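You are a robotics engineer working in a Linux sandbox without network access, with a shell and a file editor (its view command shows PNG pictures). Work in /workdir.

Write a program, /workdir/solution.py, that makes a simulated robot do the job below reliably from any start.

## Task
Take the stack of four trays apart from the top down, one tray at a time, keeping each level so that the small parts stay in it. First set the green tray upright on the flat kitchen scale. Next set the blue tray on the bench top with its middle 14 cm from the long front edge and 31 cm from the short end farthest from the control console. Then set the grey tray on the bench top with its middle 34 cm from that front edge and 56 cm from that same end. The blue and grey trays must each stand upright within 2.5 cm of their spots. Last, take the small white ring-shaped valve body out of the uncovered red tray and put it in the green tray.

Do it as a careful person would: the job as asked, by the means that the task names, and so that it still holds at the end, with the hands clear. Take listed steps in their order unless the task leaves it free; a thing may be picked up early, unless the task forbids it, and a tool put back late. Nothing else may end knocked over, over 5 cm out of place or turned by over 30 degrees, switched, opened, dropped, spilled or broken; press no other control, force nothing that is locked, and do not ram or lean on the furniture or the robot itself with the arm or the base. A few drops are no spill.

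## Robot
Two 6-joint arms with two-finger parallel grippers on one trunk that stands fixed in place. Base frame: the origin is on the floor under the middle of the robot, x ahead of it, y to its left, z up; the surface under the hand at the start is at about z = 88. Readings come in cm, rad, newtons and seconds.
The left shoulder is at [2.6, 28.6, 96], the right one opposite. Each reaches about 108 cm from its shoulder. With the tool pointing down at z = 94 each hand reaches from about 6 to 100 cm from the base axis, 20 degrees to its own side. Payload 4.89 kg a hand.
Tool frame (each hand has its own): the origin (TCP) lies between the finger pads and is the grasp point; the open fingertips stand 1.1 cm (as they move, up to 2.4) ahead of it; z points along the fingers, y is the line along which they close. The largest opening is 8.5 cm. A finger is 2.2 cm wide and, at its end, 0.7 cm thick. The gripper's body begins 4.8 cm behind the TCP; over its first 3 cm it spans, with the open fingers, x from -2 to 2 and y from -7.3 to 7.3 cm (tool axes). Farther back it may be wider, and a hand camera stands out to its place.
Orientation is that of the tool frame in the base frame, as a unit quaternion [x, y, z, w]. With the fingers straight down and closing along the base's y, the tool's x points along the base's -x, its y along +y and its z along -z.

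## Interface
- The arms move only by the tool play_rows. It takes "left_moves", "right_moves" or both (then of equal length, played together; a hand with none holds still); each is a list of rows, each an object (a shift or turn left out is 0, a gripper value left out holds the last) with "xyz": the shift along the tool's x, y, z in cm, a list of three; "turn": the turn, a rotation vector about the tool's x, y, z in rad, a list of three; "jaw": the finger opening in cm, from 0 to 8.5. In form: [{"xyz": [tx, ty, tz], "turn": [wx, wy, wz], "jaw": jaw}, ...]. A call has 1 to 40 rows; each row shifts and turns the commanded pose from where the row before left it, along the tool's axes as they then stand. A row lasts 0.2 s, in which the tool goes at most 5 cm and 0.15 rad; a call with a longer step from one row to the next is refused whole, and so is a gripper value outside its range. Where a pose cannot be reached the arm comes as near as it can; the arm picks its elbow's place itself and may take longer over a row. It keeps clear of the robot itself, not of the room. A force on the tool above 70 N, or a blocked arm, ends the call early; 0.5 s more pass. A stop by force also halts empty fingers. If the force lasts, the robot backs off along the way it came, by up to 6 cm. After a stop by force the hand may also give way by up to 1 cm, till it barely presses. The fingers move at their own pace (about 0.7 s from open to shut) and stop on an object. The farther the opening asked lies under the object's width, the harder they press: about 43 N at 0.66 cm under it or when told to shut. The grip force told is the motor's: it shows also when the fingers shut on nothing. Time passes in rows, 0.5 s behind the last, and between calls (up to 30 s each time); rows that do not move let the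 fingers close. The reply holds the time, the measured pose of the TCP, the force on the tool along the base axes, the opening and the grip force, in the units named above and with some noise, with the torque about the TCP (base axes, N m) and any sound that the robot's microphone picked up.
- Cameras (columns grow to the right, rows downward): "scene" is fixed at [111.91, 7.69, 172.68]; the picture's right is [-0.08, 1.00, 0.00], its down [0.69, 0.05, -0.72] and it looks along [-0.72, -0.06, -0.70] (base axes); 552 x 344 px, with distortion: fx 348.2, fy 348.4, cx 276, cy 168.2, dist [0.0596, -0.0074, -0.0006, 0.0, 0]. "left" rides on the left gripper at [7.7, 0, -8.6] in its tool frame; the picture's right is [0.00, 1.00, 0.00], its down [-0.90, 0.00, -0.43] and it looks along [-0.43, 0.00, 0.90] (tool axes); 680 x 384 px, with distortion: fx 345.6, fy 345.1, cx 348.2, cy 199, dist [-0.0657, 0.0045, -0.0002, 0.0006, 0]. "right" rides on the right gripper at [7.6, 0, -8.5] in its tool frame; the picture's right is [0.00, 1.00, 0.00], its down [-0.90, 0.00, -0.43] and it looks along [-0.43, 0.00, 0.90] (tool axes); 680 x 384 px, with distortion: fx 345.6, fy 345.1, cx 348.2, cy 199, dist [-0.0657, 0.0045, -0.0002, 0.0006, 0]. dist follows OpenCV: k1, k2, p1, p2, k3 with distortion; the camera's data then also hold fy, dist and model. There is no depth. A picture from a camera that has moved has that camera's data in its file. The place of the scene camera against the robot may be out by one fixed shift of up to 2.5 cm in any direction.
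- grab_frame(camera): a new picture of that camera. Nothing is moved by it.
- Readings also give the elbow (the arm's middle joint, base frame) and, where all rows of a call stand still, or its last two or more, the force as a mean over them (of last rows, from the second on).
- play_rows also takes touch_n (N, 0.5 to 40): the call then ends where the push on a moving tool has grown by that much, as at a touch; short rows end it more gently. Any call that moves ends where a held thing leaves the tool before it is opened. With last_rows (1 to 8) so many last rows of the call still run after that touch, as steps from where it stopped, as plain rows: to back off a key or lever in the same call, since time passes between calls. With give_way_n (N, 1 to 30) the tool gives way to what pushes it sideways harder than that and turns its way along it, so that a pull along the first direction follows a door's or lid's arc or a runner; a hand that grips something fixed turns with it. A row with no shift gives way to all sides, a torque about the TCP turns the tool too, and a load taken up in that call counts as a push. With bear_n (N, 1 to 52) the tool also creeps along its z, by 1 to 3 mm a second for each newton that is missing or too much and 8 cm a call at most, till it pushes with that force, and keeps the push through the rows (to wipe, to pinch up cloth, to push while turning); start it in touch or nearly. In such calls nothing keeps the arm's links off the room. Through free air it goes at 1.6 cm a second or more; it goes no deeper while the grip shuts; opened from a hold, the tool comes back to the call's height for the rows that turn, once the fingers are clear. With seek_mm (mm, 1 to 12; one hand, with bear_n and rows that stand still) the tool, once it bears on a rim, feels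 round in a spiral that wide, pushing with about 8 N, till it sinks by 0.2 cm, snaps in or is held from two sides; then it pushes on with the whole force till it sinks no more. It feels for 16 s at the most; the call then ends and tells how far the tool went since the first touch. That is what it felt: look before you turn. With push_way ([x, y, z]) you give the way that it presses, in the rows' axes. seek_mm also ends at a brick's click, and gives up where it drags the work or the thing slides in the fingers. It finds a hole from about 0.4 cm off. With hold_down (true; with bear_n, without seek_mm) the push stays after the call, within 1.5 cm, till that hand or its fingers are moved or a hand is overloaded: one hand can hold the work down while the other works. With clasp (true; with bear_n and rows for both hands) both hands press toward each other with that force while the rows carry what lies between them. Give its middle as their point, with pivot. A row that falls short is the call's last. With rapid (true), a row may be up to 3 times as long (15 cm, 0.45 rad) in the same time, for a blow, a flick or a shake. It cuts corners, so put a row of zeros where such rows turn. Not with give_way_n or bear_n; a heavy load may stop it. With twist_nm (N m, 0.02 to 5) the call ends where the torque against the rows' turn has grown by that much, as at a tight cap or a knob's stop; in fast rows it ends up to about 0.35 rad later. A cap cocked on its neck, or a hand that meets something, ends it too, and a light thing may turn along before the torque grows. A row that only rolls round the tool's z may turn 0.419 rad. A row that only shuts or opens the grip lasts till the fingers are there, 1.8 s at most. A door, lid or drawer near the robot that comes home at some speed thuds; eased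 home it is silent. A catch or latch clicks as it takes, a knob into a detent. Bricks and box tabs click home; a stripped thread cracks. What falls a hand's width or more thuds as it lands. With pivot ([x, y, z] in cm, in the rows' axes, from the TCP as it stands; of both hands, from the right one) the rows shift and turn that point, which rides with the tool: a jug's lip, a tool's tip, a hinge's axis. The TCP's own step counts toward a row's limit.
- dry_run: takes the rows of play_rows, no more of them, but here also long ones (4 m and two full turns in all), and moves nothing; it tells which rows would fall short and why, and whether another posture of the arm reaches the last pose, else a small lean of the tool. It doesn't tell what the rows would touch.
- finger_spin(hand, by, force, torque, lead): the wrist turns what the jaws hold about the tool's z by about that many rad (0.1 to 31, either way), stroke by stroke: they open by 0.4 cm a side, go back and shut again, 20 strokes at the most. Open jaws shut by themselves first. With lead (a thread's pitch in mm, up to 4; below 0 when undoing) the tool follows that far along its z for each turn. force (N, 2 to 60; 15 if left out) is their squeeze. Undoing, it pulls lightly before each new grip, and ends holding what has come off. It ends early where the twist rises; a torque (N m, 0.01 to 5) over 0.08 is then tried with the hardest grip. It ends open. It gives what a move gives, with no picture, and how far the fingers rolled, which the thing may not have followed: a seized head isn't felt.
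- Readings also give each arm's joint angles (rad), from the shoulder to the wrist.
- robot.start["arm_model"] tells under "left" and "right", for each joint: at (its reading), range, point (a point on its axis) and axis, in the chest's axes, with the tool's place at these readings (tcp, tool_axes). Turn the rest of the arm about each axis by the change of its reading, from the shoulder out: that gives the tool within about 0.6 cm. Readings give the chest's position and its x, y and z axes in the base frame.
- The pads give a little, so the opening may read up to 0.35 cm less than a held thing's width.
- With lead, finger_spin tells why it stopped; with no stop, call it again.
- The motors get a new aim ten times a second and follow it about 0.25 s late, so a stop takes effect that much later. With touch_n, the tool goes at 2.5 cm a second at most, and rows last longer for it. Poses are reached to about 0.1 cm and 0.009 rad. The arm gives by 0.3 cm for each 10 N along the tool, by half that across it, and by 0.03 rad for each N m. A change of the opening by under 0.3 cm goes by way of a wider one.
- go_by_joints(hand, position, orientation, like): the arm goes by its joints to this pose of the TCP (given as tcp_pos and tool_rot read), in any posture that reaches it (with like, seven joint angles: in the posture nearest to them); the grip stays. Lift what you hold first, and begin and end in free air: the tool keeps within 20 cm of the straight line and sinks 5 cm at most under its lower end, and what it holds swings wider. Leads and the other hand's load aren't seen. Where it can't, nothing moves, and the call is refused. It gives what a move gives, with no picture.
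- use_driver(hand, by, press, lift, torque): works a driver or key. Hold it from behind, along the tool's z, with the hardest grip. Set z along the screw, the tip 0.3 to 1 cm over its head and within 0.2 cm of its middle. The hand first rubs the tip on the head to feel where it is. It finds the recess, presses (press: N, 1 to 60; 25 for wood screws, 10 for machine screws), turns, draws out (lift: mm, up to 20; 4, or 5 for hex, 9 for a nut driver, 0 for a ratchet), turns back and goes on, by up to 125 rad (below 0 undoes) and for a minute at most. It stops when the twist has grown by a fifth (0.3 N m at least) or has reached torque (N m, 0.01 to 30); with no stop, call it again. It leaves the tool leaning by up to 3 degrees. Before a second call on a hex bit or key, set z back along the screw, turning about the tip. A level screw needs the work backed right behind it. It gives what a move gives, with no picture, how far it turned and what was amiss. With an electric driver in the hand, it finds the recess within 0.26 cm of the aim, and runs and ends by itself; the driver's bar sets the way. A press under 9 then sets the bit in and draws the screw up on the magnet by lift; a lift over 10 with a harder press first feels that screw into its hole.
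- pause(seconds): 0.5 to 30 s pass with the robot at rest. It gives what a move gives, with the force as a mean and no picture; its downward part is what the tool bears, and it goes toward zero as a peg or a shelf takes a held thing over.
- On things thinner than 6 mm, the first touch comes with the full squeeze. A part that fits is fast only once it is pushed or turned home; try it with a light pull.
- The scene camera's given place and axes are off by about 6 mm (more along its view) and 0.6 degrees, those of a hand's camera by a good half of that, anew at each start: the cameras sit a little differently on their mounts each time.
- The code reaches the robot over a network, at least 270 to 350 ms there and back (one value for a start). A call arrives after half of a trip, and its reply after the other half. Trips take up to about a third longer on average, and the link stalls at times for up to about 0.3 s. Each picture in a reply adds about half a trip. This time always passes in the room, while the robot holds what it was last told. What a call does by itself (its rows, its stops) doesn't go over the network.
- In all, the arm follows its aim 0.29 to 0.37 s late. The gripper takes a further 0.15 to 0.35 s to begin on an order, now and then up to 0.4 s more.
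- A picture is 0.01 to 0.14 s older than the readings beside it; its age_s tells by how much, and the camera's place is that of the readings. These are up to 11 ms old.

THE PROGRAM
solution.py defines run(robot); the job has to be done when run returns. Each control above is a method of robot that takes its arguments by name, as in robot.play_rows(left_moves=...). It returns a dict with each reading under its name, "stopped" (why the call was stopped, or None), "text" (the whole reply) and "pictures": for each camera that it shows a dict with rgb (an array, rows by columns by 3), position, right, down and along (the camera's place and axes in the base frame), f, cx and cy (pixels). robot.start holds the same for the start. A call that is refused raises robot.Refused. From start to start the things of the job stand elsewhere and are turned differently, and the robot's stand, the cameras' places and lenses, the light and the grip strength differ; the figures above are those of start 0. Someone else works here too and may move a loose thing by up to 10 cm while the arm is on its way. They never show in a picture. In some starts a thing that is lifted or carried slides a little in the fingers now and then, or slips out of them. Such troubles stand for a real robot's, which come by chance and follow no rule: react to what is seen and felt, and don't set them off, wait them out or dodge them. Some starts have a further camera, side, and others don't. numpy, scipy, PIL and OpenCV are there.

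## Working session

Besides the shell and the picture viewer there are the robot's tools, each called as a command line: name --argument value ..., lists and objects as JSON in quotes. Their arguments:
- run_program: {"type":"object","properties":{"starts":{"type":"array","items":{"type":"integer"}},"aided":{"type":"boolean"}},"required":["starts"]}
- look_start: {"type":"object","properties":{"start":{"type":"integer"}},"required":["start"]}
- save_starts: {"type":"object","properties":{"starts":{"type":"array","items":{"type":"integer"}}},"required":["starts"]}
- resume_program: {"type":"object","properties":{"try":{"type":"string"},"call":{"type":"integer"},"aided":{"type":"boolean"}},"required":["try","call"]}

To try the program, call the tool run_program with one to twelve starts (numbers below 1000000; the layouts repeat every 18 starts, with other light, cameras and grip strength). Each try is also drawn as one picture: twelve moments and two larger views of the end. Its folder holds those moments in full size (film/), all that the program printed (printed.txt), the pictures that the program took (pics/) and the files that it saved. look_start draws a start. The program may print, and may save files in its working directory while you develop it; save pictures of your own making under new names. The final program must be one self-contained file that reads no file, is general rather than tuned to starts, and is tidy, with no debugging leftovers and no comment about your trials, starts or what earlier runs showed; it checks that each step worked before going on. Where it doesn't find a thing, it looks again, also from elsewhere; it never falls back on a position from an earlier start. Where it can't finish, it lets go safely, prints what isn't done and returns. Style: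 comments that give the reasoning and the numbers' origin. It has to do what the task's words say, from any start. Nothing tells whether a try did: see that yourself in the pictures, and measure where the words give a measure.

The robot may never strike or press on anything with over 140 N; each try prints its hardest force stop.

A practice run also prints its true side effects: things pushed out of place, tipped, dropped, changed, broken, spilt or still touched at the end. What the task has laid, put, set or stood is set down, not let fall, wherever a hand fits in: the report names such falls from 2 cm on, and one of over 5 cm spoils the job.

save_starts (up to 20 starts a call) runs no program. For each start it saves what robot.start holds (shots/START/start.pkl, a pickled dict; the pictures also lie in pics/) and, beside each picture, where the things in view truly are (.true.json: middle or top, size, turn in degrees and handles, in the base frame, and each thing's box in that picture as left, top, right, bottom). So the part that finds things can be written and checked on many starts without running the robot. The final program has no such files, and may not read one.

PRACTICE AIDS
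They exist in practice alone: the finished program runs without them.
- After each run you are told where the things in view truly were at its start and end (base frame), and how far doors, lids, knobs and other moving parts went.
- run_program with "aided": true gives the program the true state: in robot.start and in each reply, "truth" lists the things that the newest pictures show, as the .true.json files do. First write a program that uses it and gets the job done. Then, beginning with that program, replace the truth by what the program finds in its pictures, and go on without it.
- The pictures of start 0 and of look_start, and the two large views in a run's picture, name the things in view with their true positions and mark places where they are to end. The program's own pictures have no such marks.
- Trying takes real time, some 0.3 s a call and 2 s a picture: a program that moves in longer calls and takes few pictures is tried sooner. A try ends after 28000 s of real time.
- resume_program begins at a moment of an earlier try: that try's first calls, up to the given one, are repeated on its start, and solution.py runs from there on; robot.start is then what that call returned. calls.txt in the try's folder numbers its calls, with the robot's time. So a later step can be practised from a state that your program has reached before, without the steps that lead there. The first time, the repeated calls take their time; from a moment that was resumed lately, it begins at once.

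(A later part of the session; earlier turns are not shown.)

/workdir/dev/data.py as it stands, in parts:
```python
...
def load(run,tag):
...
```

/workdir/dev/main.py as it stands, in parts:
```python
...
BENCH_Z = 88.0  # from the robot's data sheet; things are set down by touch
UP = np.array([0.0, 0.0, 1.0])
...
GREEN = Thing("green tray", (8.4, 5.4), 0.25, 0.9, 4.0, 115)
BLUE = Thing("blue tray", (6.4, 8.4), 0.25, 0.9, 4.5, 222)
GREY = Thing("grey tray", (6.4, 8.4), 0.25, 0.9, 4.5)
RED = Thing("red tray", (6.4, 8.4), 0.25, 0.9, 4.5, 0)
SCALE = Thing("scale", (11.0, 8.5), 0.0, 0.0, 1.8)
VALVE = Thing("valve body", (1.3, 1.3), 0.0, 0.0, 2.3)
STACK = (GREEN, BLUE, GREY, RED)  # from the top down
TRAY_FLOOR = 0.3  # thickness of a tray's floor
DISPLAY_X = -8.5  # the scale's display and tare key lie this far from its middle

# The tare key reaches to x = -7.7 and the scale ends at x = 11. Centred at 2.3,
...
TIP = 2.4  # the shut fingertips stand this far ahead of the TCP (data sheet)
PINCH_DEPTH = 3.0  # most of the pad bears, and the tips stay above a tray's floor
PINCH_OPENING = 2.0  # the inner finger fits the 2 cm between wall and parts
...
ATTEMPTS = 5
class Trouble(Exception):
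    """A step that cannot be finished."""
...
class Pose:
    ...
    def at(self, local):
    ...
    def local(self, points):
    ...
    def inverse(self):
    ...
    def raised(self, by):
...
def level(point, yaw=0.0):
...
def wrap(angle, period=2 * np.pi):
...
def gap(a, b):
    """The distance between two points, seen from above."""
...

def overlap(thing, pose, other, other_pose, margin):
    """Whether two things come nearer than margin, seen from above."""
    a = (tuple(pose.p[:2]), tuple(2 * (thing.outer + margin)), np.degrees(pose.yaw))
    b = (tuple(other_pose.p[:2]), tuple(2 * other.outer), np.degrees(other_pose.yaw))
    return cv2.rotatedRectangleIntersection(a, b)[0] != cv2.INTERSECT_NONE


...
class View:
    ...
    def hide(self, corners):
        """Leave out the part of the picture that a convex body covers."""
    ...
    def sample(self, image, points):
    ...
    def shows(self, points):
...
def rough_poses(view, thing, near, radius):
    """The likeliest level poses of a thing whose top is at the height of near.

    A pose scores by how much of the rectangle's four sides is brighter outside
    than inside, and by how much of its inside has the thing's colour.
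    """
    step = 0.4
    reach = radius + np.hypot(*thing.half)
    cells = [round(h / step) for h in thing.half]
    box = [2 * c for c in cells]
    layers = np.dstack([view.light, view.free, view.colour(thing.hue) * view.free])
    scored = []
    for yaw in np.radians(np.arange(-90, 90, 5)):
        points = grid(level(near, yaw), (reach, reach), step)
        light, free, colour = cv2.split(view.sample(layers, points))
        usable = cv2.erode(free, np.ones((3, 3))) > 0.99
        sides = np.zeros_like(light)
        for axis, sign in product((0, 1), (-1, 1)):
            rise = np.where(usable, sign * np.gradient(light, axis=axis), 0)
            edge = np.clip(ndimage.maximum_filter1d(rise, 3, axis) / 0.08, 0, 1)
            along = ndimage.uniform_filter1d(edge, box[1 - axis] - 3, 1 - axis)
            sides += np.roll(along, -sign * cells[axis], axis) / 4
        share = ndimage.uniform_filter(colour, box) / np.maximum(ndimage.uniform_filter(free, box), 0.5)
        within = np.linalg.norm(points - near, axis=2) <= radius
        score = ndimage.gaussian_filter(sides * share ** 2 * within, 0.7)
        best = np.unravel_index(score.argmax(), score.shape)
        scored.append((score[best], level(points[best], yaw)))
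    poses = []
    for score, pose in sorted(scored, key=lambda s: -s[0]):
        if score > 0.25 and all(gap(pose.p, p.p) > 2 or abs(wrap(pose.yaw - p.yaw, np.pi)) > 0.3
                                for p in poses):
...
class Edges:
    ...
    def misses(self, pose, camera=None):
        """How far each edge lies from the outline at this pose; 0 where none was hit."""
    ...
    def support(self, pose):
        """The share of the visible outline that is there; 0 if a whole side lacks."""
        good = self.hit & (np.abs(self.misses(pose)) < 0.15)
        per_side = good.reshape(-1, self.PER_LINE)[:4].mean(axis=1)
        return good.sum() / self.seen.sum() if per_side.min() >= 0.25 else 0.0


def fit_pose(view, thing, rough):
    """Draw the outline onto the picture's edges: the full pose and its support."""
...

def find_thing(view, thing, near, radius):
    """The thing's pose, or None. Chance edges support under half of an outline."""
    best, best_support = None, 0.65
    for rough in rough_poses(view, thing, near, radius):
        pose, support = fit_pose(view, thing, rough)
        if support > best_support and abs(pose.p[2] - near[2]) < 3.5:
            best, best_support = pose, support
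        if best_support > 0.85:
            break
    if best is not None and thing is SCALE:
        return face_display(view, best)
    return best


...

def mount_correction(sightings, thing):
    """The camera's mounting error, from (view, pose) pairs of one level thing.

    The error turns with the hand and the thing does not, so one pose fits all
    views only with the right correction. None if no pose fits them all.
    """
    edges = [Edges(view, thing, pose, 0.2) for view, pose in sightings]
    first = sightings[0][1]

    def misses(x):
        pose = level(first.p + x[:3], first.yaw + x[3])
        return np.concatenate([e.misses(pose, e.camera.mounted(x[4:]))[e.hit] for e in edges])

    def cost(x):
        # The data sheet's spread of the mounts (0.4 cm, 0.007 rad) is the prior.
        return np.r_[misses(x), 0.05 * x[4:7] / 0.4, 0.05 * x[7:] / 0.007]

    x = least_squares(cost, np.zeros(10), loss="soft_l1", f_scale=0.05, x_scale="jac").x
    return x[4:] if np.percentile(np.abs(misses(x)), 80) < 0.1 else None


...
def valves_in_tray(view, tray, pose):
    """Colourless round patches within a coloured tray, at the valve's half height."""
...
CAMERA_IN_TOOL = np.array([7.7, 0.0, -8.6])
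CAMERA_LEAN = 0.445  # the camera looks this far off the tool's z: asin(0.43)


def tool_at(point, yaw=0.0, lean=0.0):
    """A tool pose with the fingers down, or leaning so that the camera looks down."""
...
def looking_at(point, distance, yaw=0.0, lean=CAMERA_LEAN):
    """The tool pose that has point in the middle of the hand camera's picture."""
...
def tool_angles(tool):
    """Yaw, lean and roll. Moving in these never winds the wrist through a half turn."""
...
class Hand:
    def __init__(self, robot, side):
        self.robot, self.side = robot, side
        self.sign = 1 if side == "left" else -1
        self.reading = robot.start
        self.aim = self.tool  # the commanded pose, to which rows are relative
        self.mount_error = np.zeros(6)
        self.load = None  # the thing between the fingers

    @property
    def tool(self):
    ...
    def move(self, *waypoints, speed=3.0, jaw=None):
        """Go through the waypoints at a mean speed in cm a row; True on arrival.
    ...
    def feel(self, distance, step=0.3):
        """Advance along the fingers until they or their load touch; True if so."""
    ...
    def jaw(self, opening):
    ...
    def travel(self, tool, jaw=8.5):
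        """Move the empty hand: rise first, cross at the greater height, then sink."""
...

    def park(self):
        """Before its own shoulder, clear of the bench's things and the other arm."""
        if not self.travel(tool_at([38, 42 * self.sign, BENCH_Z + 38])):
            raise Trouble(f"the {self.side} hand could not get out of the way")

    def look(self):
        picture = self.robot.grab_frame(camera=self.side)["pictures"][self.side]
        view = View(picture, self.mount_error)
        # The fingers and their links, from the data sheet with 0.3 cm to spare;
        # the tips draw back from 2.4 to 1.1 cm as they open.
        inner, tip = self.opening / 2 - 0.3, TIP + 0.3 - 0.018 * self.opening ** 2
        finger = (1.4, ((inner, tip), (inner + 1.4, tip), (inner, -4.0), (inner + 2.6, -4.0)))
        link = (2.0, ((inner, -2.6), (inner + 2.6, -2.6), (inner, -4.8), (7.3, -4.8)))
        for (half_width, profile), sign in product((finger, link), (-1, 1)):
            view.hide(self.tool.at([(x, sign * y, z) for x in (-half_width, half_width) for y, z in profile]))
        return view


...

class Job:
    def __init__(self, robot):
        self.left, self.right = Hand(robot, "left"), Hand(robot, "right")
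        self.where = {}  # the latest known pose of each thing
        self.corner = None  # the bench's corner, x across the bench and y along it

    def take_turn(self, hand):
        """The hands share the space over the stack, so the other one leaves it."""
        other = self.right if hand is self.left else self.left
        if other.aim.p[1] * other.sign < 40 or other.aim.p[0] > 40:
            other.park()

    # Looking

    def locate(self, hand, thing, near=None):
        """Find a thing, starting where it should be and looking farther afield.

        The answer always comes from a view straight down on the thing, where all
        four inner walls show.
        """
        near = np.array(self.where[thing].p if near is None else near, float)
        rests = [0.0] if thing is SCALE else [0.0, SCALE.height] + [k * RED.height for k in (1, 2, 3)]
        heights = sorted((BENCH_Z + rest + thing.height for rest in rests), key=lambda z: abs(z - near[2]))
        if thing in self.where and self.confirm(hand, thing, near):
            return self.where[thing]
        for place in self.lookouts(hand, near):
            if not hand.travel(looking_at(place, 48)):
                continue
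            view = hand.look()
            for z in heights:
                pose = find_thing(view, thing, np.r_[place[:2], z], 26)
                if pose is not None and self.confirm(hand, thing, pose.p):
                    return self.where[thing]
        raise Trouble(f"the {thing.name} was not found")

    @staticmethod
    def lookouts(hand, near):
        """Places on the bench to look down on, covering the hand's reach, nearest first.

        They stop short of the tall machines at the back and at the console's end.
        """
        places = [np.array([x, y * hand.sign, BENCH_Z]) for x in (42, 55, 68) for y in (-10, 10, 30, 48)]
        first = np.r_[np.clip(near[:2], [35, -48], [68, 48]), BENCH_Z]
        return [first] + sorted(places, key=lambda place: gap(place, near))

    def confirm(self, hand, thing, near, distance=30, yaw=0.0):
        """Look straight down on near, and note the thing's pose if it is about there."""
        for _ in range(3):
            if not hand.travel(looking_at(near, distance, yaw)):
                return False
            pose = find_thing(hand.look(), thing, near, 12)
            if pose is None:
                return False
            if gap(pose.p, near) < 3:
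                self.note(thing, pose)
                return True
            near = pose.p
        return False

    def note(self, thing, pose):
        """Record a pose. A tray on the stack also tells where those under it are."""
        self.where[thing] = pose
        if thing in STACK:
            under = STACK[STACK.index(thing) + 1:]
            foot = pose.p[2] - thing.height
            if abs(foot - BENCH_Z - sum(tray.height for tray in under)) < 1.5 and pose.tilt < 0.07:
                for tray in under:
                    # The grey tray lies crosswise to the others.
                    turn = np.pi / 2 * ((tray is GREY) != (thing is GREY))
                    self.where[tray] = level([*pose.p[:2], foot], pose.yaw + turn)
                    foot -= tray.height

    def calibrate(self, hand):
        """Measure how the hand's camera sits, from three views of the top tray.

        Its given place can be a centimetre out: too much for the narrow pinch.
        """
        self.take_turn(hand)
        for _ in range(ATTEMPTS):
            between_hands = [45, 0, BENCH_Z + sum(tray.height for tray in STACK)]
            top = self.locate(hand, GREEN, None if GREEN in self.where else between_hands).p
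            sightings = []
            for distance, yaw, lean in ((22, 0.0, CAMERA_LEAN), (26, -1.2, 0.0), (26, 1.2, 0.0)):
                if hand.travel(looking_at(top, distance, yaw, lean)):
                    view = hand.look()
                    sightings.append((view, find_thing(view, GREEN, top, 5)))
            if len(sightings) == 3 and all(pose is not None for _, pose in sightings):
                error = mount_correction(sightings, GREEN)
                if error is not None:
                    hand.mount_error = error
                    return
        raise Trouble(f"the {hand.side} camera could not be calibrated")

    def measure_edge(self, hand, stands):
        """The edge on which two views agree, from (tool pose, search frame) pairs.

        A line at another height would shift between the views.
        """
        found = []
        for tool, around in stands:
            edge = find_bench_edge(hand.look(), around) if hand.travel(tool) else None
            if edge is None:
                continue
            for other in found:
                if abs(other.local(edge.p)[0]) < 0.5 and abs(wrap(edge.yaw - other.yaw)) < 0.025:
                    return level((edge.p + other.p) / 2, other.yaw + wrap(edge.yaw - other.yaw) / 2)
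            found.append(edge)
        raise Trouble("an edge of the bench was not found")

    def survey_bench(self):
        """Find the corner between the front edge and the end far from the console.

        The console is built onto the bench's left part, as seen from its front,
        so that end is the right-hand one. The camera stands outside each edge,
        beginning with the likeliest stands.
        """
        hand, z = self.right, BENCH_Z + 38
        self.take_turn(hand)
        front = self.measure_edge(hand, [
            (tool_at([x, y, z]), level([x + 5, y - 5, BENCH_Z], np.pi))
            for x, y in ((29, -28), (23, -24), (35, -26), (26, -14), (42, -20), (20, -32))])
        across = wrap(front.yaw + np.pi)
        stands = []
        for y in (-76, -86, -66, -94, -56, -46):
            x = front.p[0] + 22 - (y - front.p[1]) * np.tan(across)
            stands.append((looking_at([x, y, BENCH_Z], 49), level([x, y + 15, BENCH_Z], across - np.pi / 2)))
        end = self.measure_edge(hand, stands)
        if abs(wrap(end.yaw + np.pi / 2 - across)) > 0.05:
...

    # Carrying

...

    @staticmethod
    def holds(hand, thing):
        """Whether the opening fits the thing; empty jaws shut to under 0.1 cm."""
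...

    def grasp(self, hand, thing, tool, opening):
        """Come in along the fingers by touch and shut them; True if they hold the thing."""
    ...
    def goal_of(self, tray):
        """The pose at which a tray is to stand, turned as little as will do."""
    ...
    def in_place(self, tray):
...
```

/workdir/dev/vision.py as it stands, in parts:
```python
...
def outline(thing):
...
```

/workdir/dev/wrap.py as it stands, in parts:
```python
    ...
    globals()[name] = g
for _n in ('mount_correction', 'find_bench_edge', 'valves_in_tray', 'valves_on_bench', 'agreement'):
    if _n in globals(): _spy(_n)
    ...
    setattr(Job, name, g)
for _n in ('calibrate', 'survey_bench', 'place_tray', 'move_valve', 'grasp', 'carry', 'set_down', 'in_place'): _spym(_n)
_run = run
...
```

View /tmp/m.png

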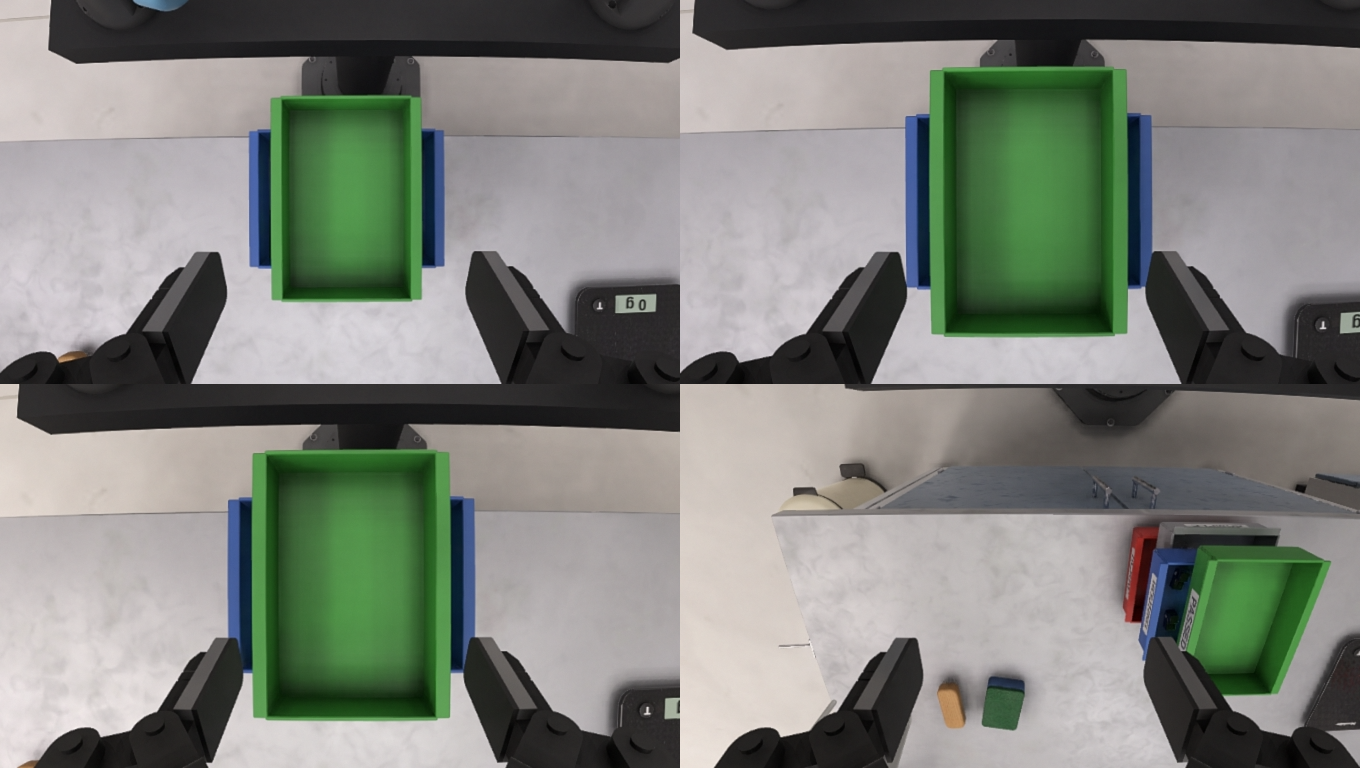

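```bash
cd /workdir; cp dev/main.py dev/main_v1.py; python3 - <<'EOF'
import re
s=open('dev/main.py').read()
def rep(a,b,n=1):
    global s
    assert s.count(a)==n,(s.count(a),a)
    s=s.replace(a,b)

rep('''DISPLAY_X = -8.5  # the scale's display and tare key lie this far from its middle
''','''DISPLAY_MIDDLE, DISPLAY_HALF = (-8.5, 0.5, 0.0), (1.3, 3.15)  # on the scale's top
''')
rep('''def overlap(thing''','''def box(thing, pose, margin):
    """The eight corners of a thing, widened by margin."""
    x, y = thing.outer + margin
    return pose.at(list(product((-x, x), (-y, y), (margin, -thing.height))))


def overlap(thing''')
rep('''    box = [2 * c for c in cells]
''','''    size = [2 * c for c in cells]
''')
rep("ndimage.uniform_filter1d(edge, box[1 - axis] - 3, 1 - axis)","ndimage.uniform_filter1d(edge, size[1 - axis] - 3, 1 - axis)")
rep("share = ndimage.uniform_filter(colour, box) / np.maximum(ndimage.uniform_filter(free, box), 0.5)",
    "share = ndimage.uniform_filter(colour, size) / np.maximum(ndimage.uniform_filter(free, size), 0.2)")
rep('''        """The share of the visible outline that is there; 0 if a whole side lacks."""
        good = self.hit & (np.abs(self.misses(pose)) < 0.15)
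        per_side = good.reshape(-1, self.PER_LINE)[:4].mean(axis=1)
        return good.sum() / self.seen.sum() if per_side.min() >= 0.25 else 0.0
''','''        """The share of the visible outline that is there.

        It is 0 unless three sides are in view and none of those in view is missing.
        """
        good = self.hit & (np.abs(self.misses(pose)) < 0.15)
        found, seen = (a.reshape(-1, self.PER_LINE)[:4].sum(axis=1) for a in (good, self.seen))
        in_view = seen >= 5
        if in_view.sum() < 3 or (found < seen / 4)[in_view].any():
            return 0.0
        return good.sum() / self.seen.sum()
''')
a=s.index("def find_thing("); b=s.index("def mount_correction(")
s=s[:a]+'''def shows_display(view, scale):
    """Whether the scale's light display lies where this pose puts it, within 0.6 cm."""
    display, steps = scale @ level(DISPLAY_MIDDLE), []
    for axis, sign in product((0, 1), (-1, 1)):
        normal, along = sign * np.eye(3)[axis], np.eye(3)[1 - axis]
        line = DISPLAY_HALF[axis] * normal + np.linspace(-1, 1, 15)[None, :, None] * along * (DISPLAY_HALF[1 - axis] - 0.6)
        inside, outside = display.at(line - 0.6 * normal), display.at(line + 0.6 * normal)
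        shown = view.shows(inside) & view.shows(outside)
        if shown.any():
            step = view.sample(view.light, inside) - view.sample(view.light, outside)
            steps.append(np.percentile(step[shown], 75))  # the digits are dark
    return len(steps) >= 3 and min(steps) > 0.15


def find_thing(view, thing, near, radius):
    """The thing's pose, or None. Chance edges support under half of an outline."""
    best, best_support = None, 0.65
    for rough in rough_poses(view, thing, near, radius):
        pose, support = fit_pose(view, thing, rough)
        if thing is SCALE:
            ends = [p for p in (pose, pose @ level([0, 0, 0], np.pi)) if shows_display(view, p)]
            if not ends:
                continue
            pose = ends[0]
        if support > best_support and abs(pose.p[2] - near[2]) < 3.5:
            best, best_support = pose, support
        if best_support > 0.85:
            break
    return best


'''+s[b:]

rep('''        self.load = None  # the thing between the fingers
''','''        self.load = None  # the thing between the fingers
        self.foot = np.add(robot.start["chest position"], robot.start["arm_model"][side]["point"][0])
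''')
rep('''    def park(self):''','''    def aim_camera(self, point, distance, yaw=0.0):
        """Centre the picture on a point, from as nearly above it as the arm reaches."""
        for lean in np.linspace(CAMERA_LEAN, -0.15, 9):
            tool = looking_at(point, distance, yaw, lean)
            if np.linalg.norm(tool.at(WRIST_IN_TOOL) - self.foot) < WRIST_REACH:
                return self.travel(tool)
        return False

    def park(self):''')
rep('''CAMERA_LEAN = 0.445  # the camera looks this far off the tool's z: asin(0.43)
''','''CAMERA_LEAN = 0.445  # the camera looks this far off the tool's z: asin(0.43)
# From the arm's model: it is stretched with the wrist 87 cm or more from its foot.
WRIST_IN_TOOL, WRIST_REACH = (0.0, 0.0, -24.2), 84.0
''')
a=s.index("class Job:")
s=s[:a]+'''class Job:
    def __init__(self, robot):
        self.left, self.right = Hand(robot, "left"), Hand(robot, "right")
        self.where = {}  # the latest known pose of each thing
        self.corner = None  # the bench's corner, x across the bench and y along it
        self.taken_from = None  # where the present load stood

    def take_turn(self, hand):
        """The hands share the space over the stack, so the other one leaves it."""
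        other = self.right if hand is self.left else self.left
        if other.aim.p[1] * other.sign < 40 or other.aim.p[0] > 40:
            other.park()

    # Looking

    def look_for(self, hand, thing, near, radius):
        view = hand.look()
        if thing is SCALE:  # the green tray may cover most of it
            view.hide(box(GREEN, self.where[GREEN], 0.3))
        return view, find_thing(view, thing, near, radius)

    def locate(self, hand, thing, near=None):
        """Find a thing, starting where it should be and looking farther afield.

        The answer always comes from a view centred on the thing.
        """
        if thing in self.where:
            near = self.where[thing].p
            if self.confirm(hand, thing, near):
                return self.where[thing]
        rests = [0.0] if thing is SCALE else [0.0, SCALE.height] + [k * RED.height for k in (1, 2, 3)]
        heights = sorted((BENCH_Z + rest + thing.height for rest in rests), key=lambda z: abs(z - near[2]))
        for place in self.lookouts(hand, near):
            if not hand.aim_camera(place, 48):
                continue
            view = self.view_for(hand, thing)
            for z in heights:
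                pose = find_thing(view, thing, np.r_[place[:2], z], 26)
                if pose is not None and self.confirm(hand, thing, pose.p):
                    return self.where[thing]
        raise Trouble(f"the {thing.name} was not found")

    @staticmethod
    def lookouts(hand, near):
        """Places on the bench to look down on, covering the hand's reach, nearest first.

        They stop short of the tall machines at the back and at the console's end.
        """
        places = [np.array([x, y * hand.sign, BENCH_Z]) for x in (42, 55, 68) for y in (-10, 10, 30, 48)]
        first = np.r_[np.clip(near[:2], [35, -48], [68, 48]), BENCH_Z]
        return [first] + sorted(places, key=lambda place: gap(place, near))

    def confirm(self, hand, thing, near, distance=32, yaw=0.0):
        """Look down on near, and note the thing's pose if it is about there."""
        for _ in range(3):
            if not hand.aim_camera(near, distance, yaw):
                return False
            pose = find_thing(self.view_for(hand, thing), thing, near, 12)
            if pose is None:
                return False
            if gap(pose.p, near) < 3:
                self.note(thing, pose)
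                return True
            near = pose.p
        return False
'''+s[s.index("\n    def note(self"):]
rep('''    def look_for(self, hand, thing, near, radius):''','''    def view_for(self, hand, thing):''')
rep('''        return view, find_thing(view, thing, near, radius)
''','''        return view
''')
rep('''            between_hands = [45, 0, BENCH_Z + sum(tray.height for tray in STACK)]
            top = self.locate(hand, GREEN, None if GREEN in self.where else between_hands).p
''','''            top = self.locate(hand, GREEN, np.array([45, 0, BENCH_Z + sum(t.height for t in STACK)])).p
''')
rep('''        """Find a thing, starting where it should be and looking farther afield.

        The answer always comes from a view centred on the thing.
        """''','''        """Find a thing: where it was last, else round near, then ever farther afield.

        The answer always comes from a view centred on the thing.
        """''')
a=s.index("    def grasp(self"); 
s=s[:a]+'''    def grasp(self, hand, thing, pose, tool, opening):
        """Come in along the fingers by touch and shut them; True if they hold the thing."""
        approach = 5.0
        if not hand.move(tool @ level([0, 0, -approach]), jaw=opening):
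            return False
        hand.feel(approach, step=0.5)
        # A stop more than 1 cm short is a finger standing on something.
        if np.linalg.norm(hand.tool.p - tool.p) < 1.0:
            hand.jaw(0.0)
            if self.holds(hand, thing):
                hand.load = thing
                self.where[thing] = self.taken_from = pose
                return True
        self.release(hand, opening)
        return False

    @staticmethod
    def release(hand, opening):
        hand.jaw(opening)
        hand.load = None
        hand.move(hand.aim @ level([0, 0, -7.0]), speed=1.5)

    def carry(self, hand, goal):
        """Bring the load to just over goal; False if it got lost."""
        thing = hand.load
        grip = self.where[thing].inverse() @ hand.aim
        route = [pose @ grip for pose in self.route(thing, self.where[thing], goal)]
        # The lift is a call of its own, so that the grip is checked before the trip.
        for leg, speed in ((route[:1], 0.8), (route[1:], 2.0)):
            arrived = hand.move(*leg, speed=speed)
            self.where[thing] = hand.aim @ grip.inverse()
            if not arrived:
                hand.jaw(0.0)  # a stop halts the fingers, so they may not have shut yet
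            if not self.holds(hand, thing):
                hand.load = None
                self.where[thing] = level([*self.where[thing].p[:2], self.support_under(thing) + thing.height])
                hand.move(hand.aim.raised(8))
                return False
            if not arrived:
                raise Trouble(f"the arm was stopped while it carried the {thing.name}")
        return True

    def support_under(self, thing):
        """The height of the highest known thing under this one."""
        return max([BENCH_Z] + [pose.p[2] for other, pose in self.where.items()
                                if other is not thing and overlap(thing, self.where[thing], other, pose, -1.0)])

    def set_down(self, hand, goal):
        """Lower the load until it stands, 1.5 cm beyond its place at the most."""
        thing = hand.load
        hand.feel(self.where[thing].p[2] - goal.p[2] + 1.5)
        self.release(hand, hand.opening + 1.5)
        self.where[thing] = goal

    def deliver(self, hand, goal, target=None):
        """Carry the load to goal and set it down there.

        If the target that it goes onto has been moved meanwhile, the load goes
        back to where it came from, for it hides too much to search past it.
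        """
        if not self.carry(hand, goal):
            return
        if target is not None and not self.still_there(hand, target):
            goal = self.taken_from
            if not self.carry(hand, goal):
                return
        self.set_down(hand, goal)

    def still_there(self, hand, target):
        """Whether the part of the target that shows past the load is where it was."""
        pose, view = self.where[target], hand.look()
        if self.doubted is not None and gap(pose.p, self.doubted.p) < 0.5:
            return True  # a free view has since refuted the last doubt
        view.hide(box(hand.load, self.where[hand.load], 0.3))
        there = shows_display(view, pose) if target is SCALE else fit_pose(view, target, pose)[1] > 0.5
        if not there:
            self.doubted = pose
        return there

'''+s[s.index("    # Trays\n"):]
rep('''        self.taken_from = None  # where the present load stood
''','''        self.taken_from = None  # where the present load stood
        self.doubted = None  # the pose of a target that seemed to have been moved
''')
a=s.index("    @staticmethod\n    def pinch(")
s=s[:a]+'''    @staticmethod
    def pinch(hand, tray, pose, goal):
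        """The tool pose on the plain wall that will be nearer to the arm's foot."""
        wall = min((-1, 1), key=lambda sign: gap(goal.at([sign, 0, 0]), hand.foot))
        point = [wall * (tray.half[0] + tray.wall / 2), 0, TIP - PINCH_DEPTH]
        grips = [tool_at(point, turn) for turn in (-np.pi / 2, np.pi / 2)]
        # Of the two ways round, take the one that winds the wrist less. The small
        # bias settles the tie with the camera on the side away from the machines.
        return pose @ min(grips, key=lambda grip: max(abs(tool_angles(p @ grip)[0] - 0.2) for p in (pose, goal)))

    def place_tray(self, hand, tray):
        self.take_turn(hand)
        for attempt in range(ATTEMPTS + 1):
            pose = self.locate(hand, tray)
            if tray is GREEN:
                self.locate(hand, SCALE, np.array([60, 35, BENCH_Z + SCALE.height]))
            if self.in_place(tray):
                return
            if pose.tilt > 0.6:
                raise Trouble(f"the {tray.name} has tipped over")
            # A last look from close by, in case the tray was moved meanwhile.
            yaw = tool_angles(self.pinch(hand, tray, pose, self.goal_of(tray)))[0]
            if attempt == ATTEMPTS or not self.confirm(hand, tray, pose.p, 22, yaw):
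                continue
            pose, goal = self.where[tray], self.goal_of(tray)
            if pose.tilt < 0.06:  # within the error of the fit
                pose = level(pose.p, pose.yaw)
            if self.grasp(hand, tray, pose, self.pinch(hand, tray, pose, goal), PINCH_OPENING):
                self.deliver(hand, goal, SCALE if tray is GREEN else None)
        raise Trouble(f"the {tray.name} did not come to stand in its place")

    # Valve body

    def valve_in(self, hand, tray):
        """The middle of the valve body if it lies in this tray, else None."""
        pose = self.locate(hand, tray)
        found = valves_in_tray(hand.look(), tray, pose)
        return found[0] if found else None

    def finger_room(self, middle, yaw):
        """How far, up to 1 cm, open fingers round the valve body stay from walls."""
        points = level(middle, yaw).at([(0, 0, 0)] + list(product((-1.1, 1.1), (-3.6, 3.6), (0,))))
        room = 1.0
        for thing, pose in self.where.items():
            if thing is not VALVE and pose.p[2] > middle[2]:
                outside = (np.abs(pose.local(points)[:, :2]) - thing.half).max(axis=1)
                room = min(room, (np.sign(outside[0]) * outside[1:]).min())
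        return room

    def move_valve(self):
        hand = self.left
        self.take_turn(hand)
        for attempt in range(ATTEMPTS + 1):
            if self.valve_in(hand, GREEN) is not None:
                return
            middle = self.valve_in(hand, RED)
            if middle is None or attempt == ATTEMPTS:
                continue
            if not hand.aim_camera(middle, 22):
                continue
            found = valves_in_tray(hand.look(), RED, self.where[RED])
            if not found:
                continue
            middle = found[0]
            yaw = max((0, -np.pi / 4, np.pi / 4, np.pi / 2), key=lambda yaw: self.finger_room(middle, yaw))
            start = level(middle + VALVE.height / 2 * UP, yaw)
            goal = level(self.where[GREEN].p + (TRAY_FLOOR + VALVE.height - GREEN.height) * UP, yaw)
            # The fingertips stay 0.3 cm above what the valve body stands on.
            if self.grasp(hand, VALVE, start, tool_at(start.p + (TIP + 0.3 - VALVE.height) * UP, yaw), 4.4):
                self.deliver(hand, goal, GREEN)
        raise Trouble("the valve body did not get into the green tray")

    # Beginning and end

    def prepare(self):
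        self.calibrate(self.right)
        self.survey_bench()
        self.calibrate(self.left)

    def clear(self, hand):
        """Put back what the hand still holds, or else lower it where it is; then park."""
        if hand.load is not None:
            try:
                self.deliver(hand, self.taken_from)
            except Trouble:
                self.set_down(hand, level([*self.where[hand.load].p[:2], BENCH_Z + hand.load.height]))
        hand.park()


def run(robot):
    job = Job(robot)
    steps = [("the green tray onto the scale", lambda: job.place_tray(job.left, GREEN)),
             ("the blue tray to its spot", lambda: job.place_tray(job.right, BLUE)),
             ("the grey tray to its spot", lambda: job.place_tray(job.right, GREY)),
             ("the valve body into the green tray", job.move_valve)]
    # A step that is done already only looks, so a second round checks that all
    # still holds, and mends what has been moved since.
    steps += [(f"the last check of {name}", step) for name, step in (steps[i] for i in (1, 2, 0, 3))]
    try:
        job.prepare()
        while steps:
            steps[0][1]()
            steps.pop(0)
        print("Done: the three trays stand in their places and the valve body is in the green tray.")
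    except Trouble as trouble:
        print(f"Stopped, because {trouble}. Not done: {'; '.join(name for name, _ in steps[:4])}.")
    for hand in sorted((job.left, job.right), key=lambda hand: hand.load is None):
        try:
            job.clear(hand)
        except Trouble as trouble:
            print(f"At the end, {trouble}.")
'''
open('dev/main.py','w').write(s)
w=open('dev/wrap.py').read()
w=w.replace("'valves_on_bench', 'agreement'","'loose_valves', 'shows_display'").replace("'in_place'):","'in_place', 'still_there', 'deliver'):")
open('dev/wrap.py','w').write(w)
EOF
cat dev/main.py dev/wrap.py > solution.py; python3 -c "import solution"; python3 -m pyflakes dev/main.py 2>&1 | head
```

```text
python3.13: No module named pyflakes
```

run_program --starts '[0,11]' --aided true

```text
start 0: the program ran to its end; ended at 223 s after 84 calls; force stops 0; side effects: none; picture: runs/008_start0/film.png
truly, at the start (base frame, cm): passed tray middle [41.5, -5.0, 103.5], turned 0.0 degrees; kitchen scale pan top [66.3, 34.0, 89.8], turned -90.0 degrees; housing tray middle [41.5, -5.0, 99.2], turned 0.0 degrees; bench top top [55.0, 30.0, 88.0], turned -90.0 degrees; sample tray middle [41.5, -5.0, 94.7], turned -90.0 degrees; connector housing middle [44.3, -0.2, 98.1], turned -27.0 degrees; connector housing middle [38.5, -0.2, 98.1], turned -2.0 degrees; valve body middle [45.5, -2.0, 94.0], turned -56.0 degrees; connector housing middle [38.5, -10.2, 98.1], turned -9.0 degrees; kitchen scale tare button middle [55.9, 28.5, 89.9], slid to -0.0 (shut 0.0, open 0.2); connector housing middle [44.3, -10.2, 98.1], turned 3.0 degrees; valve body middle [45.5, -8.0, 94.0], turned -39.0 degrees; scrap tray middle [41.5, -5.0, 90.2], turned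 0.0 degrees; kitchen scale middle [64.5, 34.0, 88.9], turned -90.0 degrees
truly, at the end (base frame, cm): passed tray middle [66.9, 34.1, 91.8], turned 0.0 degrees; kitchen scale pan top [66.3, 34.0, 89.8], turned -90.0 degrees; housing tray middle [41.5, -5.0, 99.2], turned 0.0 degrees; bench top top [55.0, 30.0, 88.0], turned -90.0 degrees; sample tray middle [41.5, -5.0, 94.7], turned -90.0 degrees; sealing screw middle [81.7, 58.0, 113.8], turned to 0.0 degrees (shut 0.0, open 1980.0); kitchen scale middle [64.5, 34.0, 88.9], turned -90.0 degrees; seal test button middle [76.5, 52.0, 94.5], slid to -0.0 (shut 0.0, open 0.4); kitchen scale tare button middle [55.9, 28.5, 89.9], slid to -0.0 (shut 0.0, open 0.2); connector housing middle [38.5, -10.2, 98.1], turned -9.0 degrees; connector housing middle [44.3, -10.2, 98.1], turned 3.0 degrees
truly, parts that move: kitchen scale tare button slides from 0 (shut) to 2 (open) mm: -0 at the start, -0 to -0 on the way, -0 at the end; sealing screw turns from 0 (shut) to 1980 (open) degrees: 0 at the start, 0 to 0 on the way, 0 at the end; seal test button slides from 0 (shut) to 4 (open) mm: -0 at the start, -0 to -0 on the way, -0 at the end; pressure plate slides from 0 (shut) to 52 (open) mm: 0 at the start, 0 to 0 on the way, 0 at the end; sealing pad slides from 0 (shut) to 4 (open) mm: -0 at the start, -0 to -0 on the way, -0 at the end; right press button slides from 0 (shut) to 4 (open) mm: -0 at the start, -0 to -0 on the way, -0 at the end
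Stopped, because the left hand could not get out of the way. Not done: the blue tray to its spot; the grey tray to its spot; the valve body into the green tray; the last check of the blue tray to its spot.
At the end, the left hand could not get out of the way.

start 11: the program ran to its end; ended at 119 s after 40 calls; force stops 0; side effects: none; picture: runs/008_start11/film.png
truly, at the start (base frame, cm): passed tray middle [47.0, 6.8, 103.5], turned 0.0 degrees; kitchen scale pan top [71.8, 45.8, 89.8], turned -90.0 degrees; housing tray middle [47.0, 6.8, 99.2], turned 0.0 degrees; bench top top [55.0, 35.0, 88.0], turned -90.0 degrees; sample tray middle [47.0, 6.8, 94.7], turned -90.0 degrees; connector housing middle [49.8, 11.6, 98.1], turned -27.0 degrees; connector housing middle [44.0, 11.6, 98.1], turned -2.0 degrees; kitchen scale tare button middle [61.4, 40.3, 89.9], slid to -0.0 (shut 0.0, open 0.2); connector housing middle [44.0, 1.6, 98.1], turned -9.0 degrees; valve body middle [51.0, 9.8, 94.0], turned -56.0 degrees; connector housing middle [49.8, 1.6, 98.1], turned 3.0 degrees; valve body middle [51.0, 3.8, 94.0], turned -39.0 degrees; kitchen scale middle [70.0, 45.8, 88.9], turned -90.0 degrees; scrap tray middle [47.0, 6.8, 90.2], turned 0.0 degrees; sealing screw middle [81.7, 63.0, 113.8], turned to 0.0 degrees (shut 0.0, open 1980.0)
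truly, at the end (base frame, cm): passed tray middle [47.0, 6.8, 103.5], turned 0.0 degrees; kitchen scale pan top [71.8, 45.8, 89.8], turned -90.0 degrees; housing tray middle [47.0, 6.8, 99.2], turned 0.0 degrees; bench top top [55.0, 35.0, 88.0], turned -90.0 degrees; sample tray middle [47.0, 6.8, 94.7], turned -90.0 degrees; connector housing middle [44.0, 11.6, 98.1], turned -2.0 degrees; connector housing middle [49.8, 11.6, 98.1], turned -27.0 degrees; kitchen scale tare button middle [61.4, 40.3, 89.9], slid to -0.0 (shut 0.0, open 0.2)
truly, parts that move: kitchen scale tare button slides from 0 (shut) to 2 (open) mm: -0 at the start, -0 to -0 on the way, -0 at the end; sealing screw turns from 0 (shut) to 1980 (open) degrees: 0 at the start, 0 to 0 on the way, 0 at the end
Stopped, because the right camera could not be calibrated. Not done: the green tray onto the scale; the blue tray to its spot; the grey tray to its spot; the valve body into the green tray.
```

```bash
cd /workdir; sed -n '/PLACE_TRAY/,$p' runs/008_start0/log.txt | cut -c1-200; echo; cut -c1-200 runs/008_start11/log.txt | head -40
```

```text
PLACE_TRAY left green tray
    89.9 left 20 rows  at [41.17, -5.23, 126.56] w 8.52 F [0.0, -0.4, -0.2] 
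  LOOK 14 left
  FIT 14 green tray [ 41.48  -5.04 105.42] yaw 0.2 tilt 0.8 sup 0.93 ERR [-0.02 -0.04 -0.08]
    95.8 left 18 rows  at [60.6, 34.83, 124.91] w 8.52 F [0.1, -0.2, 0.2] 
  LOOK 15 left
  FIT 15 scale [64.46 33.98 89.54] yaw 0.1 tilt 1.0 sup 1.00 ERR [-0.04 -0.02 -0.26]
  SHOWS_DISPLAY 15 True
  SHOWS_DISPLAY 15 False
    99.7 left 10 rows  at [66.88, 34.06, 124.06] w 8.52 F [-0.5, 0.9, 0.0] 
   100.9 left 6 rows  at [66.72, 34.04, 124.28] w 8.52 F [-0.7, -0.1, 0.2] 
   102.9 left 5 rows  at [62.85, 30.03, 124.7] w 8.52 F [-0.3, -0.3, 0.8] 
  LOOK 16 left
  FIT 16 scale [64.43 33.89 89.47] yaw 0.0 tilt 0.7 sup 1.00 ERR [-0.07 -0.11 -0.33]
  SHOWS_DISPLAY 16 True
  SHOWS_DISPLAY 16 False
   107.9 left 10 rows  at [67.49, 33.77, 110.44] w 8.52 F [0.2, 1.1, -0.1] 
  LOOK 17 left
  FIT 17 scale [64.42 33.98 89.61] yaw 0.2 tilt 0.4 sup 1.00 ERR [-0.08 -0.02 -0.19]
  SHOWS_DISPLAY 17 True
  SHOWS_DISPLAY 17 False
IN_PLACE green tray
  -> in_place False
   114.6 left 21 rows  at [41.52, -1.87, 115.99] w 8.52 F [0.4, 0.8, 0.1] 
  LOOK 18 left
  FIT 18 green tray [ 41.43  -5.01 105.44] yaw 0.2 tilt 0.7 sup 1.00 ERR [-0.07 -0.01 -0.06]
GRASP left green tray   
   118.3 left 7 rows  at [32.85, -5.12, 109.63] w 1.96 F [-0.2, 0.6, -0.6] 
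   121.4 left 10 rows T at [33.09, -5.18, 104.75] w 1.96 F [-0.3, 0.4, -0.1] 
   123.0 left 1 rows  at [33.09, -5.18, 104.75] w 0.28 F [0.0, -0.7, 0.4] 
  -> grasp True
DELIVER left  scale
CARRY left 
   125.2 left 6 rows  at [33.11, -5.17, 107.13] w 0.28 F [0.4, 0.4, -0.5] 
   132.0 left 29 rows  at [58.2, 33.95, 95.51] w 0.28 F [-0.1, -0.8, -1.9] 
  -> carry True
STILL_THERE left scale
  LOOK 19 left
  SHOWS_DISPLAY 19 False
  -> still_there False
CARRY left 
   134.9 left 6 rows  at [58.15, 33.8, 97.95] w 0.28 F [0.1, -0.3, -1.4] 
   141.9 left 30 rows  at [32.92, -5.09, 107.06] w 0.28 F [0.6, -0.8, -1.4] 
  -> carry True
SET_DOWN left 
   144.4 left 14 rows T at [32.92, -5.11, 105.38] w 0.28 F [-0.3, 0.5, -0.3] stopped in row 8 (left hand): the force on the tool changed by as much as was asked; the commanded pose now lies on the row
   146.1 left 1 rows  at [32.91, -5.13, 105.37] w 1.78 F [0.5, 1.2, 0.1] 
   148.6 left 7 rows  at [33.12, -5.22, 112.41] w 1.78 F [0.9, 0.5, -0.6] 
   155.0 left 27 rows  at [41.65, -5.02, 126.66] w 8.53 F [-0.1, -0.1, 0.2] 
  LOOK 20 left
  FIT 20 green tray [ 41.39  -4.92 105.37] yaw 0.7 tilt 1.5 sup 0.88 ERR [-0.01 -0.02 -0.13]
   160.0 left 24 rows  at [64.28, 28.9, 126.31] w 8.53 F [-0.5, 0.1, 0.4] 
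   162.1 left 5 rows  at [62.22, 33.56, 124.9] w 8.53 F [0.9, 0.5, -0.3] 
   163.5 left 2 rows  at [62.17, 34.07, 125.0] w 8.53 F [0.3, 0.0, -0.8] 
  LOOK 21 left
  FIT 21 scale [64.5  33.93 89.53] yaw 0.2 tilt 0.7 sup 1.00 ERR [-0.   -0.07 -0.27]
  SHOWS_DISPLAY 21 True
  SHOWS_DISPLAY 21 False
   166.8 left 9 rows  at [66.98, 34.32, 124.36] w 8.53 F [-0.8, -0.1, 0.1] 
   168.8 left 5 rows  at [62.83, 30.01, 124.77] w 8.53 F [0.9, -0.1, 0.1] 
  LOOK 22 left
  FIT 22 scale [64.44 33.91 89.51] yaw 0.2 tilt 0.6 sup 1.00 ERR [-0.06 -0.09 -0.29]
  SHOWS_DISPLAY 22 True
  SHOWS_DISPLAY 22 False
   173.5 left 10 rows  at [67.51, 33.94, 110.6] w 8.53 F [0.8, 0.0, -0.3] 
  LOOK 23 left
  FIT 23 scale [64.44 33.99 89.59] yaw 0.1 tilt 0.4 sup 0.97 ERR [-0.06 -0.01 -0.21]
  SHOWS_DISPLAY 23 True
  SHOWS_DISPLAY 23 False
IN_PLACE green tray
  -> in_place False
   180.0 left 21 rows  at [41.18, -1.97, 116.51] w 8.53 F [0.3, -0.2, 0.6] 
   181.4 left 2 rows  at [41.47, -1.62, 116.3] w 8.53 F [0.0, -0.3, 0.3] 
  LOOK 24 left
  FIT 24 green tray [ 41.39  -4.86 105.45] yaw 0.6 tilt 0.6 sup 1.00 ERR [-0.01  0.04 -0.05]
GRASP left green tray   
   185.0 left 7 rows  at [32.99, -4.94, 109.94] w 2.0 F [0.0, -0.1, 0.4] 
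   188.0 left 10 rows T at [33.01, -4.98, 104.92] w 2.0 F [0.0, 0.1, -0.4] 
   189.7 left 1 rows  at [33.0, -4.97, 104.92] w 0.32 F [0.2, 0.2, -0.4] 
  -> grasp True
DELIVER left  scale
CARRY left 
   191.9 left 6 rows  at [32.98, -5.0, 107.35] w 0.32 F [1.4, 0.5, -1.2] 
   198.7 left 29 rows  at [58.45, 33.99, 95.54] w 0.32 F [-0.9, -0.6, -0.2] 
  -> carry True
STILL_THERE left scale
  LOOK 25 left
  -> still_there True
SET_DOWN left 
   202.3 left 14 rows T at [58.33, 34.08, 93.24] w 0.32 F [-0.2, 0.1, 0.6] stopped in row 10 (left hand): the force on the tool changed by as much as was asked; the commanded pose now lies on the row'
   203.9 left 1 rows  at [58.33, 34.08, 93.24] w 1.8 F [-1.5, 0.1, -0.9] 
   206.3 left 7 rows  at [58.4, 34.11, 100.12] w 1.8 F [-0.4, 0.5, -0.3] 
   213.0 left 28 rows  at [68.46, 33.91, 114.75] w 8.51 F [-1.1, 0.5, -0.2] 
  LOOK 26 left
  FIT 26 green tray [66.82 34.08 93.67] yaw 0.4 tilt 1.0 sup 0.91 ERR [-0.08 -0.02 -0.13]
   216.1 left 5 rows  at [67.64, 33.94, 110.34] w 8.51 F [-0.9, 0.6, 0.6] 
  LOOK 27 left
  FIT 27 scale [64.44 33.95 89.54] yaw 0.2 tilt 0.2 sup 1.00 ERR [-0.06 -0.05 -0.26]
  SHOWS_DISPLAY 27 True
  SHOWS_DISPLAY 27 False
IN_PLACE green tray
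  -> in_place True
PLACE_TRAY right blue tray
   219.6 left 18 rows  at [67.85, 34.03, 122.55] w 8.51 F [-0.4, 1.4, -0.1] 
   221.1 left 14 rows  at [67.57, 34.02, 122.96] w 8.51 F [0.3, 0.5, 0.7] 
   222.8 right 3 rows  at [37.8, -41.91, 126.09] w 8.53 F [-0.6, -0.1, -0.4] 

CALIBRATE right
     2.8 left 9 rows  at [38.0, 41.99, 125.99] w 8.52 F [-0.4, 0.6, 0.8] 
     5.5 right 9 rows  at [45.48, 0.05, 125.08] w 8.54 F [-0.5, 0.0, 0.7] 
  LOOK 1 right
  FIT 1 green tray [ 47.09   6.75 105.4 ] yaw -0.0 tilt 2.3 sup 0.93 ERR [ 0.09 -0.05 -0.1 ]
     9.3 right 6 rows  at [42.47, 6.74, 126.08] w 8.54 F [-0.5, 0.2, -0.6] 
  LOOK 2 right
  FIT 2 green tray [ 47.09   6.72 105.43] yaw -0.4 tilt 1.9 sup 0.92 ERR [ 0.09 -0.08 -0.07]
    12.4 right 10 rows  at [48.61, 6.62, 125.97] w 8.54 F [-0.3, 0.7, -0.4] 
    17.6 right 21 rows  at [45.79, 9.92, 120.16] w 8.54 F [-0.2, -0.4, -0.2] 
  LOOK 3 right
  FIT 3 green tray [ 47.07   6.89 105.38] yaw -0.4 tilt 1.0 sup 0.94 ERR [ 0.07  0.09 -0.12]
    25.0 right 28 rows  at [45.78, 3.44, 120.2] w 8.54 F [-0.4, 0.0, 0.8] 
  LOOK 4 right
  FIT 4 green tray [ 47.05   6.61 105.38] yaw -0.3 tilt 0.4 sup 0.94 ERR [ 0.05 -0.19 -0.12]
    30.4 right 18 rows  at [42.5, 6.71, 126.0] w 8.54 F [-0.5, 0.9, 0.4] 
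  LOOK 5 right
  FIT 5 green tray [ 47.03   6.7  105.44] yaw -0.4 tilt 1.8 sup 0.85 ERR [ 0.03 -0.1  -0.06]
  FIT 5 green tray [ 46.51   7.32 106.09] yaw -15.1 tilt 5.9 sup 0.00 ERR [-0.49  0.52  0.59]
  FIT 5 green tray [ 46.06   6.51 106.76] yaw 18.7 tilt 8.2 sup 0.00 ERR [-0.94 -0.29  1.26]
    33.6 right 10 rows  at [48.62, 6.63, 125.87] w 8.54 F [0.0, -0.4, 0.3] 
    38.8 right 21 rows  at [45.72, 9.94, 120.25] w 8.54 F [-0.1, 0.6, 0.1] 
  LOOK 6 right
  FIT 6 green tray [ 47.07   6.89 105.38] yaw -0.4 tilt 0.9 sup 0.96 ERR [ 0.07  0.09 -0.12]
    46.5 right 28 rows  at [45.66, 3.42, 120.3] w 8.54 F [-0.5, -0.7, 0.0] 
  LOOK 7 right
  FIT 7 green tray [ 47.05   6.62 105.36] yaw -0.4 tilt 0.3 sup 0.90 ERR [ 0.05 -0.18 -0.14]
    52.2 right 19 rows  at [43.99, 6.67, 126.34] w 8.54 F [0.7, 0.7, -0.1] 
  LOOK 8 right
  FIT 8 green tray [ 47.11   6.72 105.43] yaw -0.3 tilt 2.1 sup 0.80 ERR [ 0.11 -0.08 -0.07]
  FIT 8 green tray [ 46.83   7.13 106.37] yaw -15.4 tilt 9.3 sup 0.00 ERR [-0.17  0.33  0.87]
  FIT 8 green tray [ 46.79   6.3  107.47] yaw 15.4 tilt 15.9 sup 0.00 ERR [-0.21 -0.5   1.97]
    55.6 right 9 rows  at [48.46, 6.59, 126.23] w 8.54 F [-0.1, -0.4, 0.1] 
    60.7 right 21 rows  at [45.86, 10.01, 120.25] w 8.54 F [0.2, 0.7, 0.9] 
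  LOOK 9 right
  FIT 9 green tray [ 47.06   6.89 105.37] yaw -0.3 tilt 0.9 sup 0.96 ERR [ 0.06  0.09 -0.13]
    68.2 right 28 rows  at [45.89, 3.48, 120.3] w 8.54 F [0.4, 0.4, -0.1] 
  LOOK 10 right
  FIT 10 green tray [ 47.05   6.62 105.35] yaw -0.4 tilt 0.4 sup 0.95 ERR [ 0.05 -0.18 -0.15]
    73.7 right 18 rows  at [42.54, 6.82, 126.11] w 8.54 F [-0.7, -0.7, 0.0] 
```

```bash
cd /workdir; cat dev/main.py > solution.py; cat >> solution.py <<'EOF'

def run(robot):
    np.set_printoptions(precision=2, suppress=True)
    L, R = Hand(robot, "left"), Hand(robot, "right")
    L.park()
    print(R.aim_camera(np.array([47.09, 6.75, 105.4]), 32), R.aim.p, tool_angles(R.aim), R.reading["right_joint angles"])
    t = looking_at([47.09, 6.75, 105.4], 22)
    step = R.aim.inverse() @ t
    print(t.p, np.linalg.norm(t.at(WRIST_IN_TOOL) - R.foot))
    o = robot.dry_run(right_moves=[{"xyz": step.p.tolist(), "turn": Rotation.from_matrix(step.R).as_rotvec().tolist()}])
    print({k: v for k, v in o.items() if k not in ('truth',)})
    print(R.travel(t), R.reading["text"][:1500])
    step = R.aim.inverse() @ looking_at([67.09, 6.75, 125.4], 22)
    o = robot.dry_run(right_moves=[{"xyz": step.p.tolist(), "turn": Rotation.from_matrix(step.R).as_rotvec().tolist()}])
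    print({k: v for k, v in o.items() if k not in ('truth',)})
EOF
```

```text
(no output)
```

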